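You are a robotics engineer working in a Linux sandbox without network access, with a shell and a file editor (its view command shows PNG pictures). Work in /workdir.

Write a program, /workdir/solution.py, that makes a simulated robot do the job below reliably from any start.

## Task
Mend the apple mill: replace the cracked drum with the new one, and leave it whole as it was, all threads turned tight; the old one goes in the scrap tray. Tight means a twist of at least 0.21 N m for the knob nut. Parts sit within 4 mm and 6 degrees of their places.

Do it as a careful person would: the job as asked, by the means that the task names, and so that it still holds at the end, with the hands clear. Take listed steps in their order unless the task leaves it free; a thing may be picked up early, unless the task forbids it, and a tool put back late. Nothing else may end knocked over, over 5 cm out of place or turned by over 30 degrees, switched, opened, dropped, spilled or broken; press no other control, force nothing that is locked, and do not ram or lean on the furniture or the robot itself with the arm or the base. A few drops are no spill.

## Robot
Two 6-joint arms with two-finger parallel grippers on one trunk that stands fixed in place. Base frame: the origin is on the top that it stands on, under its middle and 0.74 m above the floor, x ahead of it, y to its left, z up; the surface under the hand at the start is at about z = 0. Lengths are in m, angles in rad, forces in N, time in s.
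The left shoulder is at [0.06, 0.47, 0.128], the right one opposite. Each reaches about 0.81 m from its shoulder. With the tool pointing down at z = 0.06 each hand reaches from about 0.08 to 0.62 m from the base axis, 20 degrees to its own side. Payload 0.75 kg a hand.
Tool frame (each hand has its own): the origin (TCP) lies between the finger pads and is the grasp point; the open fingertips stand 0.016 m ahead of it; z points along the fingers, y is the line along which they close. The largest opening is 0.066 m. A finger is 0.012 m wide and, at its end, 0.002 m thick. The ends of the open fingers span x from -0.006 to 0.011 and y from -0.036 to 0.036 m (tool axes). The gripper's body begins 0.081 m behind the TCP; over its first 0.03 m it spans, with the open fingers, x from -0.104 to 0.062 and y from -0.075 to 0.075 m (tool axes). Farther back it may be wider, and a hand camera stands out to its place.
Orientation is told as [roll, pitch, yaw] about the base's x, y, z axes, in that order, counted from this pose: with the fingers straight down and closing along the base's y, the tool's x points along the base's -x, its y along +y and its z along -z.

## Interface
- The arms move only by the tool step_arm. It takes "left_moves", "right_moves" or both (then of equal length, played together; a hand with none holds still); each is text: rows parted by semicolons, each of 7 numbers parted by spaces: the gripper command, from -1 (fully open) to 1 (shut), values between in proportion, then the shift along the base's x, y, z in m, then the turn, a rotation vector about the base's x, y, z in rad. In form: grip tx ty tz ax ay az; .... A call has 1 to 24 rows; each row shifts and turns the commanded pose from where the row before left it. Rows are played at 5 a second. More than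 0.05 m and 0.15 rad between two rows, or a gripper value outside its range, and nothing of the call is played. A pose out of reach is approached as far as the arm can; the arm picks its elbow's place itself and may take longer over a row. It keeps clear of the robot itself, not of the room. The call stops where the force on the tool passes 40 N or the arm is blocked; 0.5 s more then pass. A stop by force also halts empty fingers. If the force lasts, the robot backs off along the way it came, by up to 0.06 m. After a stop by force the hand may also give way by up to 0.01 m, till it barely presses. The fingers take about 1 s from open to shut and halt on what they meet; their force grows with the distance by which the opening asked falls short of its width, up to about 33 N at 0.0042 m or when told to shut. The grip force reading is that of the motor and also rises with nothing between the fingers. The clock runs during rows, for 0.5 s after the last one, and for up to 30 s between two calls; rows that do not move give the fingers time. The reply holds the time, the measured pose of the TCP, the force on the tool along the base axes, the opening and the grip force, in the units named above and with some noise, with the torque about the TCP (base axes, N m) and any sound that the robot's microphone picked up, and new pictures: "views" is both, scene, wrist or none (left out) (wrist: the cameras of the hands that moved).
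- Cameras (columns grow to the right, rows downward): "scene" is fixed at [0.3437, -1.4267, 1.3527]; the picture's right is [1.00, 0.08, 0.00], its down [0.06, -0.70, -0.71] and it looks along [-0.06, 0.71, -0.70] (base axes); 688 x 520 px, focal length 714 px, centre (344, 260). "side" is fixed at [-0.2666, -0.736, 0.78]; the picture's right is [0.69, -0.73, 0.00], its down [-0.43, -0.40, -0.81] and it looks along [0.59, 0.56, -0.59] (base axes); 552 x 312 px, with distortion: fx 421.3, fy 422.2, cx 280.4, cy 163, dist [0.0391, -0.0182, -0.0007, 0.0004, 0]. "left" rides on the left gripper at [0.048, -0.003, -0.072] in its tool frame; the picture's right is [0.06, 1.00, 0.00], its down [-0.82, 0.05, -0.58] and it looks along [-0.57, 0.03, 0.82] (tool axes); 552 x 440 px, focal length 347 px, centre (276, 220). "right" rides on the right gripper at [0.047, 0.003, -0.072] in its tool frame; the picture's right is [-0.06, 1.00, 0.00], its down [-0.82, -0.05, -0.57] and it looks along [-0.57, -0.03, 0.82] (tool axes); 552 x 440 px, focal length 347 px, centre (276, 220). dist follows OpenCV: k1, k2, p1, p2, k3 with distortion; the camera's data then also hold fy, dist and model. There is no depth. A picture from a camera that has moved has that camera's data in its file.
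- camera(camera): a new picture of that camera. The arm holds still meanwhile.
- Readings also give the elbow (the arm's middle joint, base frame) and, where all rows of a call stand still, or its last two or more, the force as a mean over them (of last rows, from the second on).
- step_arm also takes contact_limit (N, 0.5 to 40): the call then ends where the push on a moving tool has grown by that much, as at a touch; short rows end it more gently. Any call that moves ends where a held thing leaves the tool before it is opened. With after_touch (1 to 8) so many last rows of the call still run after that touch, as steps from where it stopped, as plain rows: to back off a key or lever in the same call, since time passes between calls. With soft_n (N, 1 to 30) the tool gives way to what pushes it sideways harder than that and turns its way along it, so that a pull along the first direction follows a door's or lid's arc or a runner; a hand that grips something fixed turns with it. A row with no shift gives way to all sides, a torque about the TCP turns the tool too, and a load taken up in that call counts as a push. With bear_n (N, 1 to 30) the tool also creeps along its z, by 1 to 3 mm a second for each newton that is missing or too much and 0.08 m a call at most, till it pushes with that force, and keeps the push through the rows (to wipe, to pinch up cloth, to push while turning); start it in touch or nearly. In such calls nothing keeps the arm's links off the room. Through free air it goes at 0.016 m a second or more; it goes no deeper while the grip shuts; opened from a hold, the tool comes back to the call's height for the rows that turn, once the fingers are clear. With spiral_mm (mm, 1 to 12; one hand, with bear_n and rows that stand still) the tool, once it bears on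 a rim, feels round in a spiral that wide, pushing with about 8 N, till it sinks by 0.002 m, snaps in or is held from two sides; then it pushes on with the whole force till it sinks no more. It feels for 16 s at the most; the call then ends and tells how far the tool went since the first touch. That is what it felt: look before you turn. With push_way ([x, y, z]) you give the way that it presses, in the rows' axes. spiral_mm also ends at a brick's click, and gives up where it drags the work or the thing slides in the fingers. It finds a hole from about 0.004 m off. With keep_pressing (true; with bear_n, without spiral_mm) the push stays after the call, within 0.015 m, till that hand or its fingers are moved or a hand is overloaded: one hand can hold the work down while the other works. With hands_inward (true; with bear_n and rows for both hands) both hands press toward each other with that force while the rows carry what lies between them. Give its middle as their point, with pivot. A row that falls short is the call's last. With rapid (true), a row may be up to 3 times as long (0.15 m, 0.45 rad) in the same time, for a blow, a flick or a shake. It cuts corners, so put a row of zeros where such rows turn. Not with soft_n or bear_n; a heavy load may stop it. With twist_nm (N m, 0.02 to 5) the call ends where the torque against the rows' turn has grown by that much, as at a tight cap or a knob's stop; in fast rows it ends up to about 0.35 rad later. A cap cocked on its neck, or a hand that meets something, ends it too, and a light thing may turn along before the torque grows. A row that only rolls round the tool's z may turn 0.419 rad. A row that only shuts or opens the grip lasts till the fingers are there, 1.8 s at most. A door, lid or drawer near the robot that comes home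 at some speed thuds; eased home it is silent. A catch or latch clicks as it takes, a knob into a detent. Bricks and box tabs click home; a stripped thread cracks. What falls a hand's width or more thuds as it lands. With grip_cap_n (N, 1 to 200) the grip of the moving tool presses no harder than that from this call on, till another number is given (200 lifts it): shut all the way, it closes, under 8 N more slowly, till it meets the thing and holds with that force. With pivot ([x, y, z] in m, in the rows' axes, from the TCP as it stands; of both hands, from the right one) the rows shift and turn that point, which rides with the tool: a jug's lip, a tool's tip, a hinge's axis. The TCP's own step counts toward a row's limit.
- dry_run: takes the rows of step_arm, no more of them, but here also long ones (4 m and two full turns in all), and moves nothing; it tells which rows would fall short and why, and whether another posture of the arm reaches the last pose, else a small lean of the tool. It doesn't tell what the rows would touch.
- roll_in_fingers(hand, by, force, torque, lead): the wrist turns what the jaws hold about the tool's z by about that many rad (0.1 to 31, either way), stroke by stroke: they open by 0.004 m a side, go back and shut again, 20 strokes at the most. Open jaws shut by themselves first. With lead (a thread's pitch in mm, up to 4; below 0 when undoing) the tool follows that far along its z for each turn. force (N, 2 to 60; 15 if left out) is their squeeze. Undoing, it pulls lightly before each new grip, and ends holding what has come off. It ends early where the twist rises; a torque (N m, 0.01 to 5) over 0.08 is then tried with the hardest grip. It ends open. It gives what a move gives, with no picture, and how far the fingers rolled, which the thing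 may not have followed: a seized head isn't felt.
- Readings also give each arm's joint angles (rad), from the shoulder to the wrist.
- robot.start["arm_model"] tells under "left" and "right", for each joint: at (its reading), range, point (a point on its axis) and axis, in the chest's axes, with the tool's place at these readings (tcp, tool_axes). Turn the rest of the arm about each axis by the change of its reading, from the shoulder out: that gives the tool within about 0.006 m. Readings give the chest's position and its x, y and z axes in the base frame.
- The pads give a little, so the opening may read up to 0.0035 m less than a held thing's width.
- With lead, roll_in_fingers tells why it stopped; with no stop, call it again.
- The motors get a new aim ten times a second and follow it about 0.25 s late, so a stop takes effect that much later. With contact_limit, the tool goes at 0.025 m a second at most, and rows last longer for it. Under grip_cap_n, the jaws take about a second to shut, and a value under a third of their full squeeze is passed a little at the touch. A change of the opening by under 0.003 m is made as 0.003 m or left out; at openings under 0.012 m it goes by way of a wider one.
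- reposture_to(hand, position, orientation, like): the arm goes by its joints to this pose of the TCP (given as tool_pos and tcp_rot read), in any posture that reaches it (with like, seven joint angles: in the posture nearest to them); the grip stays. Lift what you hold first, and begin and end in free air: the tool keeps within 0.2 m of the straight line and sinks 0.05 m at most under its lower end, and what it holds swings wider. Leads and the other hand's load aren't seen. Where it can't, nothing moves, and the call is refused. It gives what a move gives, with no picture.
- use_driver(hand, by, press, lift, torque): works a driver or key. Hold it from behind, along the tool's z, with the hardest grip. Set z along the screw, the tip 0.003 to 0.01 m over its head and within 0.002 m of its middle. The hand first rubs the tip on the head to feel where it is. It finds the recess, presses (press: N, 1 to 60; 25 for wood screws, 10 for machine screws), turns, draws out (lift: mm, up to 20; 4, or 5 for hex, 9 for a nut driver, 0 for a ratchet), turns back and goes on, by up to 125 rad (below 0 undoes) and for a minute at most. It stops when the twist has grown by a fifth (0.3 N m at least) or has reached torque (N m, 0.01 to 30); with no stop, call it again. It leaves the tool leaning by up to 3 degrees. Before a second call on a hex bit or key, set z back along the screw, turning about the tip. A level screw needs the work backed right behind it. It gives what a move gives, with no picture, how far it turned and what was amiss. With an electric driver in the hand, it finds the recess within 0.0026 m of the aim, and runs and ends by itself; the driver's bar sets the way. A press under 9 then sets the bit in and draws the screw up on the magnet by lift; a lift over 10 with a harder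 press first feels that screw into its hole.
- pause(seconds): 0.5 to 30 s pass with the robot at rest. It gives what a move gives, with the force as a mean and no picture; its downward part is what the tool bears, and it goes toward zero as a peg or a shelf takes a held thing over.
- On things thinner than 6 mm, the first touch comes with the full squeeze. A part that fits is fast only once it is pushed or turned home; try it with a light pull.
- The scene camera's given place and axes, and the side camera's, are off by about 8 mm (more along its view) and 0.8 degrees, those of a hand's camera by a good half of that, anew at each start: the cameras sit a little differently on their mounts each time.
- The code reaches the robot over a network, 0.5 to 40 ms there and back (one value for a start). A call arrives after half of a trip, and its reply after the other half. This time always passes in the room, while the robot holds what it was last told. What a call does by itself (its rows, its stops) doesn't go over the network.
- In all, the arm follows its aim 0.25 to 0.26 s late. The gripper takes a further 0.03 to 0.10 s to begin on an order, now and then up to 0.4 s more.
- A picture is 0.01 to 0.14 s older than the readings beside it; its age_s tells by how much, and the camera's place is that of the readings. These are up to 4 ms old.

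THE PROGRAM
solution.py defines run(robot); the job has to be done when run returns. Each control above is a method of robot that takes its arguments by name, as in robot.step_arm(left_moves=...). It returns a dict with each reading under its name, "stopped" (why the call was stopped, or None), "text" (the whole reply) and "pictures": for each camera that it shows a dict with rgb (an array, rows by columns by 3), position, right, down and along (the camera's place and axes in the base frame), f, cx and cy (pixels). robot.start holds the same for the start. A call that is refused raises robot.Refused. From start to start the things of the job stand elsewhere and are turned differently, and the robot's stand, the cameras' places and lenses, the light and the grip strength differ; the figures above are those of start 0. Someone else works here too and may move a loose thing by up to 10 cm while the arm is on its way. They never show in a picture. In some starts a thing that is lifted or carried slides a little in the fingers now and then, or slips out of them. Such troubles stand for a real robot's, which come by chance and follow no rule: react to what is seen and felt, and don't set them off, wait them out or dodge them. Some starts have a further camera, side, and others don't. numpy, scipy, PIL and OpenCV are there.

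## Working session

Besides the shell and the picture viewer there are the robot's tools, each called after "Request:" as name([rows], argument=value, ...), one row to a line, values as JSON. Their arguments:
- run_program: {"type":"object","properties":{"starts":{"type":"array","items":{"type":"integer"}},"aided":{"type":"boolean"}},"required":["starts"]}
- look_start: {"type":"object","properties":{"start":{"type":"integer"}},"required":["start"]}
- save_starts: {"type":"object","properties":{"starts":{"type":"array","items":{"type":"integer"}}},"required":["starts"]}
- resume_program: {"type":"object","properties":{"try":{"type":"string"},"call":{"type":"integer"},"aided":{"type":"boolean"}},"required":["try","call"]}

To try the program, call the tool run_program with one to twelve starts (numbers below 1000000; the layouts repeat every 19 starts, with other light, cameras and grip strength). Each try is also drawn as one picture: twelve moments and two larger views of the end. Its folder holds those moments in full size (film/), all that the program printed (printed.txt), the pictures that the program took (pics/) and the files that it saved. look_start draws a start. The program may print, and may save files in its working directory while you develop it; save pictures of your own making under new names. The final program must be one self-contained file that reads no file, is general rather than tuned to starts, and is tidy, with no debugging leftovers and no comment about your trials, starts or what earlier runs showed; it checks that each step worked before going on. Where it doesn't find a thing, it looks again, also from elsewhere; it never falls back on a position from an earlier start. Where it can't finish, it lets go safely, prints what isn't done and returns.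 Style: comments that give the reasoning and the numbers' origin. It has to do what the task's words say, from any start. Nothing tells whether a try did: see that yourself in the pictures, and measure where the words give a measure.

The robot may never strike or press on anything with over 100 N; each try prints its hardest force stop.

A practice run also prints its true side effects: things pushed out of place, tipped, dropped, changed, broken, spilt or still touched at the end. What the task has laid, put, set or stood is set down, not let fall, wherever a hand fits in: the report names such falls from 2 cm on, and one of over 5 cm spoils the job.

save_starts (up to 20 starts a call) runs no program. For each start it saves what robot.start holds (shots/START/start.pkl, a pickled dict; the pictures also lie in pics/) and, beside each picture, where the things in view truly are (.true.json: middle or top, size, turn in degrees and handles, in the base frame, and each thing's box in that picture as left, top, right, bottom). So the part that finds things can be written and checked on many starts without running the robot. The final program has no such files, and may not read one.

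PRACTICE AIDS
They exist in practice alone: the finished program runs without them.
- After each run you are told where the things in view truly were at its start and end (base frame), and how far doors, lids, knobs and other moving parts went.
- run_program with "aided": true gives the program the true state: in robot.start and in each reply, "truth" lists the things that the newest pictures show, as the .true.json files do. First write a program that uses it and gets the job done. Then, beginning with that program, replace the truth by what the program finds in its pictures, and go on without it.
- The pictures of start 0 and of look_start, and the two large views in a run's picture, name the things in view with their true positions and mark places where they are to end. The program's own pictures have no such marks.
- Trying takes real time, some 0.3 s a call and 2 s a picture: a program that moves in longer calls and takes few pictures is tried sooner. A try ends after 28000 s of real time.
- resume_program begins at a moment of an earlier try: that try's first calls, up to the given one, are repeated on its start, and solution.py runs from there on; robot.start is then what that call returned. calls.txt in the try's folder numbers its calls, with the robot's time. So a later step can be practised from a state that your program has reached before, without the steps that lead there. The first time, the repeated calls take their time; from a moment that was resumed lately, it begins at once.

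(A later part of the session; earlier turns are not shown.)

```bash
cd /workdir && wc -l src/*.py && cat mk.sh
```

```text
  231 src/a_geom.py
  329 src/b_see.py
  176 src/c_parts.py
  312 src/d_arm.py
  230 src/e_bench.py
  229 src/f_watch.py
  308 src/g_work.py
 1815 total
#!/bin/sh
# mk.sh [experiment.py [checkpoint.pkl]] -> solution.py   (no args: the final file)
if [ -z "$1" ]; then cat src/*.py > solution.py; else
cat src/*.py harness.py > solution.py
if [ -n "$2" ]; then python3 -c "
import sys,zlib,base64
f=sys.argv[1]; print('STATE=%r\nSTATE_N=%s'%(base64.b64encode(zlib.compress(open(f,'rb').read())).decode(),f[:-4].split('_')[-1]))" $2 >> solution.py; else echo "STATE=None" >> solution.py; fi
cat $1 >> solution.py; fi
python3 -m py_compile solution.py
```

```bash
cd /workdir && cat src/a_geom.py src/b_see.py
```

```text
import itertools
from dataclasses import dataclass, replace
from functools import cache, cached_property

import cv2
import numpy as np
from scipy.optimize import least_squares
from scipy.spatial import cKDTree
from scipy.spatial.transform import Rotation

# ------------------------------------------------------------------ poses
# Lengths are millimetres everywhere but in the calls to the robot.  A pose is a
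# 4 x 4 matrix; a small change of pose is a shift and a turn about its own origin,
# both along the base axes.

DEG = np.pi / 180
X, Y, Z = np.eye(3)
SAME = np.eye(4)


def turn(vector):
    return cv2.Rodrigues(np.asarray(vector, float))[0]


def turn_of(matrix):
    return Rotation.from_matrix(matrix).as_rotvec()


def pose(place=(0, 0, 0), rotation=None):
    result = np.eye(4)
    result[:3, 3] = place
    if rotation is not None:
        result[:3, :3] = rotation
    return result


def turned(axis, degrees):
    return pose(rotation=turn(axis * degrees * DEG))


def inv(t):
    return pose(-t[:3, :3].T @ t[:3, 3], t[:3, :3].T)


def apply(t, points):
    return np.asarray(points, float) @ t[:3, :3].T + t[:3, 3]


def shifted(t, shift):
    return pose(t[:3, 3] + shift, t[:3, :3])


def nudged(t, change):
    return pose(t[:3, 3] + change[:3], turn(change[3:]) @ t[:3, :3])


def change_to(new, old):
    return np.r_[new[:3, 3] - old[:3, 3], turn_of(new[:3, :3] @ old[:3, :3].T)]


def unit(v):
    return v / np.maximum(np.linalg.norm(v, axis=-1, keepdims=True), 1e-12)


def swing(a, b):
    """The smallest turn that takes one unit vector to another."""
    return unit(np.cross(a, b)) * np.arctan2(np.linalg.norm(np.cross(a, b)), a @ b)


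def cross_matrix(v):
    return np.array([[0, -v[2], v[1]], [v[2], 0, -v[0]], [-v[1], v[0], 0]])


def lever(arm):
    """Maps a change of pose to the same change as seen at a point `arm` away."""
    result = np.eye(6)
    result[:3, 3:] = -cross_matrix(arm)
    return result


def spread(mm, degrees):
    """Covariance of a pose from its deviations along and about the axes."""
    return np.diag(np.r_[np.ones(3) * mm, np.ones(3) * degrees * DEG] ** 2)


def carried(cov, where, about=None):
    """A covariance given in a pose's own axes, as it holds for that pose in the base axes,
    or for a pose `about` that is fast with it."""
    both = np.kron(np.eye(2), where[:3, :3])
    if about is not None:
        both = lever(about[:3, 3] - where[:3, 3]) @ both
    return both @ cov @ both.T


def apart(a, b):
    """The distance (mm) and the angle (degrees) between two poses."""
    change = change_to(a, b)
    return np.linalg.norm(change[:3]), np.linalg.norm(change[3:]) / DEG


def wrapped(angle, period=2 * np.pi):
    return (angle + period / 2) % period - period / 2


def yaw_of(t):
    return np.arctan2(t[1, 0] - t[0, 1], t[0, 0] + t[1, 1])


def flattened(t):
    """The nearest pose that stands level on the table."""
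    return pose(t[:3, 3] * (1, 1, 0), turn(Z * yaw_of(t)))


# ------------------------------------------------------------------ shapes

class Solid:
    """A convex body between two like polygons, less any convex holes."""

    def __init__(self, first, second, stuff=None, holes=()):
        self.stuff, self.holes = stuff, holes
        first, second = np.array(first, float), np.array(second, float)
        self.corners = np.vstack([first, second])
        n = len(first)
        i, j = np.arange(n), (np.arange(n) + 1) % n
        sides = np.cross(second[j] - first, second - first[j])
        ends = [np.cross(p - p.mean(0), p[j] - p.mean(0)).sum(0) for p in (first, second)]
        normals = unit(np.vstack([sides, *ends]))
        on_face = np.vstack([(first + first[j] + second + second[j]) / 4, first.mean(0), second.mean(0)])
        normals *= np.sign(((on_face - self.corners.mean(0)) * normals).sum(1))[:, None]
        self.planes = np.c_[normals, (normals * on_face).sum(1)]
        self.edges = np.stack([np.vstack([first, second, first[j]]), np.vstack([first[j], second[j], second[j]])], 1)
        self.edge_faces = np.c_[np.r_[i, i, i], np.r_[np.full(n, n), np.full(n, n + 1), j]]

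    def moved(self, where):
        return Solid(*np.split(apply(where, self.corners), 2), self.stuff, [hole.moved(where) for hole in self.holes])

    def outside(self, points):
        """How far at least each point lies outside it; below zero within."""
        far = (self.planes[:, :3] @ points.T - self.planes[:, 3:]).max(0)
        for hole in self.holes:
            far = np.maximum(far, -hole.outside(points))
        return far

    def surface(self, gap, scale=0.998):
        """Points just under its faces and those of its holes, at most `gap` apart."""
        def between(a, b):
            return np.linspace(a, b, 2 + int(np.linalg.norm(b - a, axis=1).max() / gap)).reshape(-1, 3)

        ends = self.corners.reshape(2, -1, 3)
        rims = between(self.corners, np.roll(ends, 1, 1).reshape(-1, 3)).reshape(-1, *ends.shape)
        first, second = rims[:, 0].reshape(-1, 3), rims[:, 1].reshape(-1, 3)
        points = np.vstack([between(first, second)] + [between(rim, 0 * rim + rim.mean(0)) for rim in (first, second)])
        points = self.corners.mean(0) + scale * (points - self.corners.mean(0))
        if not self.holes:
            return points
        points = np.vstack([points] + [hole.surface(gap, 1.002) for hole in self.holes])
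        return points[self.outside(points) < 0.01]


def slab(x, y, z):
    return [(x[0], y[0], z), (x[1], y[0], z), (x[1], y[1], z), (x[0], y[1], z)]


def both_ways(span):
    return span if isinstance(span, tuple) else (-span, span)


def box(x, y, z, stuff=None, holes=()):
    """Each span is (from, to), or one number for as much either way."""
    x, y, z = map(both_ways, (x, y, z))
    return Solid(slab(x, y, z[0]), slab(x, y, z[1]), stuff, holes)


def rod(axis, span, radius, stuff=None, holes=(), at=(0, 0, 0), facets=24):
    """A cylinder along a coordinate axis; with two radii, a cone."""
    angle = (np.arange(facets) + 0.5) * 2 * np.pi / facets
    circle = np.outer(np.cos(angle), np.roll(axis, 1)) + np.outer(np.sin(angle), np.roll(axis, 2))
    ends = [circle * r + axis * s + at for r, s in zip(np.ones(2) * radius, both_ways(span))]
    return Solid(*ends, stuff, holes)


class Shape:
    """A rigid part: its solids, packed for casting rays and listing edges."""

    def __init__(self, *solids, creases=True):
        self.solids, self.creases = solids, creases
        holes = [(k, hole) for k, solid in enumerate(solids) for hole in solid.holes]
        every = list(solids) + [hole for _, hole in holes]
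        sizes = [len(s.planes) for s in every]
        self.starts = np.cumsum([0] + sizes[:-1])
        self.planes = np.vstack([s.planes for s in every])
        self.hole_in = [(k, len(solids) + i) for i, (k, _) in enumerate(holes)]
        self.stuff = np.array([s.stuff for s in solids])
        self.edges = np.vstack([s.edges for s in every])
        self.edge_faces = np.vstack([s.edge_faces + start for s, start in zip(every, self.starts)])
        self.of_hole = np.concatenate([np.full(len(s.edges), k >= len(solids)) for k, s in enumerate(every)])
        normals = self.planes[self.edge_faces, :3]
        self.sharp = (normals[:, 0] * normals[:, 1]).sum(1) < np.cos(32 * DEG)
        self.corners = np.vstack([s.corners for s in solids])
        self.middle = (self.corners.min(0) + self.corners.max(0)) / 2
        self.radius = np.linalg.norm(self.corners - self.middle, axis=1).max()

    @cached_property
    def skin(self):
        """Points all over its surface, and the stuff at each."""
        gap = np.clip(self.radius / 22, 2, 12)
        faces = [solid.surface(gap) for solid in self.solids]
        points, stuff = np.vstack(faces), np.repeat(self.stuff, [len(face) for face in faces])
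        kept = np.unique(np.round(points / gap * 1.4), axis=0, return_index=True)[1]
        return points[kept], stuff[kept]

    def cast(self, origin, rays):
        """How far along each ray the part is met (inf if not), and its stuff there."""
        depth, stuff = np.full(len(rays), np.inf), np.zeros(len(rays), int)
        near = np.linalg.norm(np.cross(unit(rays), self.middle - origin), axis=1) < self.radius
        if not near.any():
            return depth, stuff
        slope = (self.planes[:, :3] @ rays[near].T).astype(np.float32)
        slope[slope == 0] = 1e-9
        t = (self.planes[:, 3] - self.planes[:, :3] @ origin).astype(np.float32)[:, None] / slope
        ends = np.r_[self.starts[1:], len(t)]
        enter, leave = np.where(slope < 0, t, -np.inf), np.where(slope > 0, t, np.inf)
        enter = np.array([enter[a:b].max(0) for a, b in zip(self.starts, ends)])
        leave = np.array([leave[a:b].min(0) for a, b in zip(self.starts, ends)])
        for k, h in self.hole_in * 2:
            inside = (enter[h] < enter[k] + 0.02) & (leave[h] > enter[k]) & (leave[h] > enter[h])
            enter[k] = np.where(inside, leave[h], enter[k])
        n = len(self.solids)
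        met = np.where((enter[:n] < leave[:n] - 0.02) & (enter[:n] > 0), enter[:n], np.inf)
        depth[near], stuff[near] = met.min(0), self.stuff[met.argmin(0)]
        return depth, stuff


# ------------------------------------------------------------------ seeing

OTHER, GREEN, RED, WOOD, OCHRE, STEEL, BLACK, RUST, BROWN, PAPER = range(10)

# What each stuff looks like: the ranges of log(red / green), log(blue / green) and
# log brightness that hold nearly all its pixels, once the table's colour is TABLE.
# OTHER is whatever lies behind the parts, which is mostly the table.
TABLE = np.array([0.07, -0.20, 5.25])
LOOKS = np.array([
    [(-0.05, 0.16), (-0.36, 0.05), (4.3, 9.0)],   # OTHER
    [(-2.00, -0.05), (-0.70, 0.05), (0.0, 9.0)],  # GREEN
    [(0.50, 3.00), (-0.50, 0.15), (0.0, 9.0)],    # RED
    [(0.18, 0.52), (-0.85, -0.36), (3.3, 9.0)],   # WOOD
    [(0.17, 0.75), (-1.50, -0.48), (3.0, 9.0)],   # OCHRE
    [(-0.08, 0.28), (-0.48, 0.12), (3.6, 9.0)],   # STEEL
    [(-0.15, 0.22), (-0.32, 0.25), (0.0, 4.3)],   # BLACK
    [(0.05, 0.90), (-0.60, 0.00), (0.0, 4.9)],    # RUST
    [(0.13, 0.30), (-0.38, -0.10), (2.5, 4.8)],   # BROWN
    [(-0.05, 0.08), (-0.14, 0.10), (4.9, 9.0)],   # PAPER
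], np.float32)
LOOK_SOFTNESS = np.array([0.05, 0.06, 0.2], np.float32)


class View:
    """A picture, free of distortion, with the pose its camera is believed to have."""

    def __init__(self, picture, tint=(0, 0, 0)):
        rgb = np.asarray(picture["rgb"], np.uint8)
        self.f, self.centre = picture["f"], np.array([picture["cx"], picture["cy"]]) - 0.5
        if picture.get("dist") is not None:
            def lens(fy):
                return np.array([[self.f, 0, self.centre[0]], [0, fy, self.centre[1]], [0, 0, 1]])
            rgb = cv2.undistort(rgb, lens(picture.get("fy", self.f)), np.array(picture["dist"]), None, lens(self.f))
        self.rgb = rgb
        self.size = np.array(rgb.shape[1::-1])
        axes = np.array([picture["right"], picture["down"], picture["along"]]).T
        self.camera = pose(np.array(picture["position"]) * 1000, Rotation.from_matrix(axes).as_matrix())
        # How far a fixed camera's given place is off, as the task tells it.
        self.doubt, self.joints = spread(10, 0.8), None
        # The square root evens out the grain between dark and bright areas.
        self.tone = cv2.GaussianBlur(np.sqrt(rgb.astype(np.float32) + 12), (0, 0), 0.7)
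        red, green, blue = cv2.split(np.log(cv2.GaussianBlur(rgb.astype(np.float32), (0, 0), 0.9) + 12))
        self.colour = cv2.merge([red - green, blue - green, (red + green + blue) / 3]) - np.float32(tint)
        self.looks = np.array([self.likeness(ranges) for ranges in LOOKS])
        self.looks[OTHER] = np.maximum(self.looks[OTHER], 0.3)
        self.looks[GREEN] = np.maximum(self.looks[GREEN], 0.8 * (self.colour[..., 2] < 3.2))
        # Walls are as pale as the leaflet, but have no print on them.
        print_near = cv2.GaussianBlur(np.float32(cv2.blur(self.colour[..., 2], (7, 7)) - self.colour[..., 2] > 0.05)
                                      * (cv2.erode(cv2.dilate(self.looks[PAPER], None, iterations=5), None, iterations=5)), (0, 0), 10)
        self.looks[PAPER] = np.minimum(cv2.dilate(self.looks[PAPER], None, iterations=3), print_near / 0.03)
        self.blind = np.zeros(rgb.shape[:2], bool)
        self.distance = None

    def likeness(self, ranges):
        outside = np.maximum(np.maximum(ranges[:, 0] - self.colour, self.colour - ranges[:, 1]), 0) / LOOK_SOFTNESS
        return np.exp(-0.5 * (outside ** 2).sum(2))

    def table_tint(self, base=SAME):
        """What is left of the camera's colour cast, by the pale pixels on the table before the robot."""
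        pixels = self.project(apply(base, np.mgrid[0:400:10, -400:400:10, 0:1].reshape(3, -1).T))[0]
        column, row = pixels[self.shows(pixels)].astype(int).T
        colour = self.colour[row, column]
        pale = (abs(colour - TABLE) < (0.15, 0.2, 0.85)).all(1)
        return np.median(colour[pale], 0) - TABLE if pale.sum() > 30 else np.zeros(3)

    def doubt_at(self, where):
        """The doubt about a thing's pose that comes from the doubt about the camera's."""
        to_thing = lever(where[:3, 3] - self.camera[:3, 3])
        return to_thing @ self.doubt @ to_thing.T

    def project(self, points):
        local = apply(inv(self.camera), points)
        return self.f * local[..., :2] / np.maximum(local[..., 2:], 1) + self.centre, local[..., 2]

    def rays(self, pixels):
        flat = (np.asarray(pixels, float) - self.centre) / self.f
        return np.concatenate([flat, np.ones(flat.shape[:-1] + (1,))], -1) @ self.camera[:3, :3].T

    def shows(self, pixels, margin=4):
        inside = ((pixels > margin) & (pixels < self.size - 1 - margin)).all(-1)
        column, row = np.moveaxis(np.clip(np.round(pixels), 0, self.size - 1).astype(int), -1, 0)
        return inside & ~self.blind[row, column]

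    def edge_distance(self):
        """For eight headings, each pixel's distance from the nearest edge that runs so."""
        if self.distance is None:
            dx, dy = (cv2.Sobel(self.tone, cv2.CV_32F, *order) for order in ((1, 0), (0, 1)))
            edge = cv2.Canny((dx * 100).astype(np.int16), (dy * 100).astype(np.int16), 120, 220, L2gradient=True) > 0
            angle = np.arctan2(2 * (dx * dy).sum(2), (dx ** 2 - dy ** 2).sum(2)) / 2
            self.distance = np.array([
                cv2.distanceTransform(np.uint8(~edge | self.blind | (abs(wrapped(angle - k * np.pi / 8, np.pi)) > 0.35)),
                                      cv2.DIST_L2, 3) for k in range(8)])
        return self.distance

    def parts(self, pixels, side, stuff):
        """How well the colours either side of the pixels fit two stuffs, in that order."""
        def like(at, kind):
            column, row = np.moveaxis(np.clip(at + 0.5, 0, self.size - 1).astype(int), -1, 0)
            return self.looks[kind, row, column]
        first, second = stuff[..., 0], stuff[..., 1]
        reverse = like(pixels - side, second) * like(pixels + side, first) * (first != second)
        return like(pixels - side, first) * like(pixels + side, second) * (1 - 0.6 * reverse)

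    def cast(self, pixels, bodies):
        rays = self.rays(pixels)
        depth, stuff = np.full(len(rays), np.inf), np.full(len(rays), OTHER)
        for shape, where in bodies:
            d, s = shape.cast(apply(inv(where), self.camera[:3, 3]), rays @ where[:3, :3])
            stuff, depth = np.where(d < depth, s, stuff), np.minimum(d, depth)
        return depth, stuff


class Outline:
    """Points on those edges of a part that a view should show."""

    def __init__(self, view, shape, where, others=(), gap=5.0):
        eye = apply(inv(where), view.camera[:3, 3])
        facing = (shape.planes[:, :3] @ eye > shape.planes[:, 3])[shape.edge_faces]
        ends, depth = view.project(apply(where, shape.edges))
        wanted = np.where(shape.of_hole, shape.sharp, (facing[:, 0] != facing[:, 1]) | (facing[:, 0] & shape.sharp))
        wanted &= depth.min(1) > 8
        length = np.minimum(np.linalg.norm(ends[:, 1] - ends[:, 0], axis=1), 900) * wanted
        marks = np.arange(gap / 2, length.sum(), gap)
        edge = np.searchsorted(np.cumsum(length), marks)
        part = 1 - (np.cumsum(length)[edge] - marks) / length[edge]
        points = shape.edges[edge, 0] + part[:, None] * (shape.edges[edge, 1] - shape.edges[edge, 0])
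        pixels, depth = view.project(apply(where, points))
        normals = unit(ends[edge, 1] - ends[edge, 0])[:, ::-1] * (1, -1)
        keep = view.shows(pixels)
        edge, part, points, pixels, depth, normals = (a[keep] for a in (edge, part, points, pixels, depth, normals))
        # A ray to either side tells whether the edge is hidden, whether the surface
        # really breaks there, and which two stuffs meet.
        beside = np.vstack([pixels - 0.8 * normals, pixels + 0.8 * normals])
        met, stuff = (a.reshape(2, -1) for a in view.cast(beside, [(shape, where), *others]))
        behind = (1 - depth / met) * view.f
        keep = (behind.max(0) > -4) & (behind.min(0) < 4) & (behind.min(0) > -20)
        keep &= (np.abs(behind.sum(0)) > 0.3) & shape.creases | (stuff[0] != stuff[1])
        self.edge, self.part, self.points, self.normals = edge[keep], part[keep], points[keep], normals[keep]
        self.pixels, self.stuff = pixels[keep], stuff[:, keep].T
        self.step = (behind.max(0) > 8)[keep]

    def motion(self, view, where):
        """Where the points show, and how they move there as the pose is nudged."""
        world = apply(where, self.points)
        pixels, depth = view.project(world)
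        flat = (pixels - view.centre) / view.f
        axes = view.camera[:3, :3].T
        by_shift = (axes[:2] - flat[:, :, None] * axes[2]) * (view.f / np.maximum(depth, 1))[:, None, None]
        return pixels, np.concatenate([by_shift, np.cross((world - where[:3, 3])[:, None], by_shift)], 2)


def sample(image, pixels):
    pixels = pixels.astype(np.float32)
    return cv2.remap(image, pixels[..., 0], pixels[..., 1], cv2.INTER_LINEAR, borderMode=cv2.BORDER_REPLICATE)


def edges_across(view, outline, reach):
    """The picture's edges across each outline point: their offsets (px) and weights."""
    offsets = np.arange(-reach - 1, reach + 1.1, 0.5)
    line = outline.pixels[:, None] + offsets[:, None] * outline.normals[:, None]
    along = (outline.normals[:, ::-1] * (1, -1))[:, None]
    tone = sum(sample(view.tone, line + k * along) for k in (-1.5, 0, 1.5)) / 3
    slope = np.linalg.norm(tone[:, 2:] - tone[:, :-2], axis=2)
    before, here, after = slope[:, :-2], slope[:, 1:-1], slope[:, 2:]
    peak = (here > before) & (here >= after) & view.shows(line[:, 2:-2], 1)
    offset = offsets[2:-2] + 0.25 * (after - before) / np.maximum(2 * here - before - after, 1e-6)
    fits = view.parts(line[:, 2:-2], 2.5 * outline.normals[:, None], outline.stuff[:, None])
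    weight = peak * here ** 2 / (here ** 2 + 0.4 ** 2) * (0.08 + 0.92 * np.sqrt(fits))
    best = np.argsort(-weight, axis=1)[:, :4]
    return np.take_along_axis(offset, best, 1), np.take_along_axis(weight, best, 1)


@dataclass
class Sighting:
    """A part's pose as fitted to one view."""
    pose: np.ndarray
    cov: np.ndarray        # what is left of the doubt about it
    weight: np.ndarray     # what the picture alone knows (inverse covariance) ...
    pull: np.ndarray       # ... and its gradient at that pose
    share: float           # of the outline that has a fitting edge
    count: float           # of such points

    @property
    def merit(self):
        """The share, marked down where only a few points stand behind it."""
        return self.share * self.count / (self.count + 10)

    def alone(self):
        """The covariance and the pose that the picture would give by itself."""
        cov = np.linalg.inv(self.weight + np.linalg.inv(spread(30, 10)))
        return cov, nudged(self.pose, cov @ self.pull)


def rough_poses(view, shape, where, cov, others, number):
    """The best few of many poses drawn from the doubt about a part."""
    outline = Outline(view, shape, where, others, gap=4)
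    if len(outline.points) < 12:
        return [where]
    pixels, motion = outline.motion(view, where)
    some = np.linspace(0, len(pixels) - 1, min(len(pixels), 220)).astype(int)
    pixels, motion, normals, stuff = pixels[some], motion[some], outline.normals[some], outline.stuff[some]
    doubt = np.sqrt(np.einsum("nij,jk,nik->n", motion, cov, motion).mean())
    if doubt < 2.5:
        return [where]
    heading = np.round(np.arctan2(normals[:, 1], normals[:, 0]) * 8 / np.pi).astype(int) % 8
    distance, root = view.edge_distance(), np.linalg.cholesky(cov + 1e-12 * np.eye(6))
    rng = np.random.default_rng(0)

    def score(draws, blur):
        at = pixels + (draws @ root.T @ motion.reshape(-1, 6).T).reshape(len(draws), -1, 2)
        u, v = np.moveaxis(np.clip(np.round(at), 0, view.size - 1).astype(int), -1, 0)
        near = np.exp(-0.5 * (distance[heading, v, u] / blur) ** 2)
        fits = view.parts(at, (blur + 1.5) * normals, stuff)
        return ((near + 0.25) * (fits + 0.1)).mean(1) - 0.004 * (draws ** 2).sum(1)

    blur = float(np.clip(doubt / 6, 2, 5))
    draws = rng.normal(size=(int(np.clip(12 * doubt ** 2, 300, 4000)), 6))
    order, starts = np.argsort(-score(draws, blur)), []
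    moves = (motion[::8].reshape(-1, 6) @ root)
    for draw in draws[order[:300]]:
        if len(starts) < 2 * number and all(np.sqrt(np.mean((moves @ (draw - s)) ** 2) * 2) > 2 * blur for s in starts):
            starts.append(draw)
    # Each is then improved by smaller draws that move the outline by some pixels.
    gram = moves.T @ moves * 2 / len(moves)
    found = []
    for draw in starts:
        for step in (blur, blur / 1.5, 1.5):
            local = np.linalg.cholesky(np.linalg.inv(gram / step ** 2 * 2 + 2 * np.eye(6)))
            tries = np.vstack([draw, draw + rng.normal(size=(120, 6)) @ local.T])
            scores = score(tries, max(step, 1.5))
            draw = tries[np.argsort(-scores)[:4]].mean(0)
        found.append((scores.max(), draw))
    found.sort(key=lambda item: -item[0])
    return [nudged(where, root @ draw) for value, draw in found[:number] if value > found[0][0] - 0.12]


def refine(view, shape, where, prior, cov, others):
    """Pulls a part's outline onto the nearest fitting edges."""
    trust = np.linalg.inv(cov)
    seen = Sighting(where, cov, np.zeros((6, 6)), np.zeros(6), 0.0, 0.0)
    for reach in (7, 4, 3):
        outline = Outline(view, shape, where, others, gap=4)
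        if len(outline.points) < 8:
            return seen
        across = np.einsum("ni,nij->nj", outline.normals, outline.motion(view, where)[1])
        offset, weight = edges_across(view, outline, reach)
        change, home = np.zeros(6), change_to(prior, where)
        for blur in np.geomspace(reach / 2.2, 0.7, 7):
            near = weight * np.exp(-0.5 * ((offset - (across @ change)[:, None]) / blur) ** 2)
            match = near.sum(1) / (near.sum(1) + 0.1)
            goal = (near * offset).sum(1) / (near.sum(1) + 1e-9)
            # Neighbouring points err alike, so each counts as a quarter.
            rows = across.T * match / (2 * blur) ** 2
            change = np.linalg.solve(rows @ across + trust, rows @ goal + trust @ home)
        where = nudged(where, change)
    plain = np.where(outline.stuff[:, 0] != outline.stuff[:, 1], 1, np.where(outline.step, 0.5, 0.25))
    count = (np.minimum(near.max(1) * 1.5, 1) * plain).sum()
    return Sighting(where, np.linalg.inv(rows @ across + trust), rows @ across, rows @ (goal - across @ change),
                    count / plain.sum(), count)


def locate(view, shape, where, cov, others=(), tries=3):
    """Finds a part in a view, given about where it is and how sure that is."""
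    cov = cov + spread(0.02, 0.01)
    trust = np.linalg.inv(cov)

    def merit(seen):
        off = change_to(seen.pose, where)
        return seen.merit - 0.004 * off @ trust @ off

    return max((refine(view, shape, start, where, cov, others)
                for start in rough_poses(view, shape, where, cov, others, tries)), key=merit)


def unexplained(view, bodies):
    """Is one for pixels that are neither hidden nor taken up by known things of their colour."""
    drawn = np.zeros(view.looks.shape, np.uint8)
    for shape, where in bodies:
        for solid in shape.solids:
            pixels, depth = view.project(apply(where, solid.corners))
            if depth.min() > 20:
                cv2.fillConvexPoly(drawn[solid.stuff], cv2.convexHull(np.int32(pixels)), 1)
    drawn = np.array([cv2.dilate(layer, np.ones((9, 9), np.uint8)) for layer in drawn])
    return np.float32(~view.blind & ((drawn * view.looks).max(0) < 0.25))


def likely_poses(views, shape, rests, middle, radius, bodies, number):
    """Where on the table, within `radius` of `middle`, a part may lie in one of its `rests`:
    there its surface has its colours in all views, and the table just round it has not."""
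    cell = float(np.clip(shape.radius / 20, 3, 10))
    size, border = int(2 * radius / cell), int((2 * shape.radius + 20) / cell)
    steps = (np.arange(size + 2 * border) - border) * cell - radius
    grid = np.dstack(np.meshgrid(middle[0] + steps, middle[1] + steps, indexing="ij"))
    masks = [unexplained(view, bodies) for view in views]

    @cache
    def layer(stuff, height):
        total, weight = 0, 0.1
        for view, mask in zip(views, masks):
            pixels, depth = view.project(np.dstack([grid, np.full(grid.shape[:2], height)]))
            # A near view tells more than a far one.
            share = sample(mask, pixels) * view.shows(pixels) * (depth > 60) * view.f / np.maximum(depth, 60)
            total, weight = total + share * (2 * sample(view.looks[stuff], pixels) - 1), weight + share
        return np.float32(total / weight)

    points, stuff = shape.skin
    rng, found = np.random.default_rng(0), []
    on_it = rng.choice(len(points), 160)
    weights = np.float32([1 / 160] * 160 + [-0.6 / 80] * 80)
    for rest in rests:
        body = apply(rest, points)
        footprint = cv2.convexHull(np.float32(body[:, :2]))
        beside = rng.choice(body, 3000) + unit(rng.normal(size=(3000, 3)) * (1, 1, 0)) * 5 * cell
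        beside = [p for p in beside if cv2.pointPolygonTest(footprint, p[:2], True) < -2 * cell]
        spots = np.vstack([body[on_it], rng.choice(beside, 80)])
        levels = np.round(spots[:, 2] / (3 * cell)) * 3 * cell
        layers = list(map(layer, np.r_[stuff[on_it], [np.bincount(stuff).argmax()] * 80], levels))
        for yaw in range(0, 360, 10):
            shifts = np.round(apply(turned(Z, yaw), spots)[:, :2] / cell).astype(int) + border
            score = sum(w * plane[i:i + size, j:j + size] for w, plane, (i, j) in zip(weights, layers, shifts))
            for i, j in np.argwhere((score == cv2.dilate(score, np.ones((9, 9), np.uint8))) & (score > max(score.max() - 0.3, 0.1))):
                found.append((score[i, j], pose((*grid[i + border, j + border], 0)) @ turned(Z, yaw) @ rest))
    best = []
    for score, where in sorted(found, key=lambda item: -item[0]):
        if len(best) < number and all(np.greater(apart(where, other), (6 * cell, 35)).any() for other in best):
            best.append(where)
    return best
```

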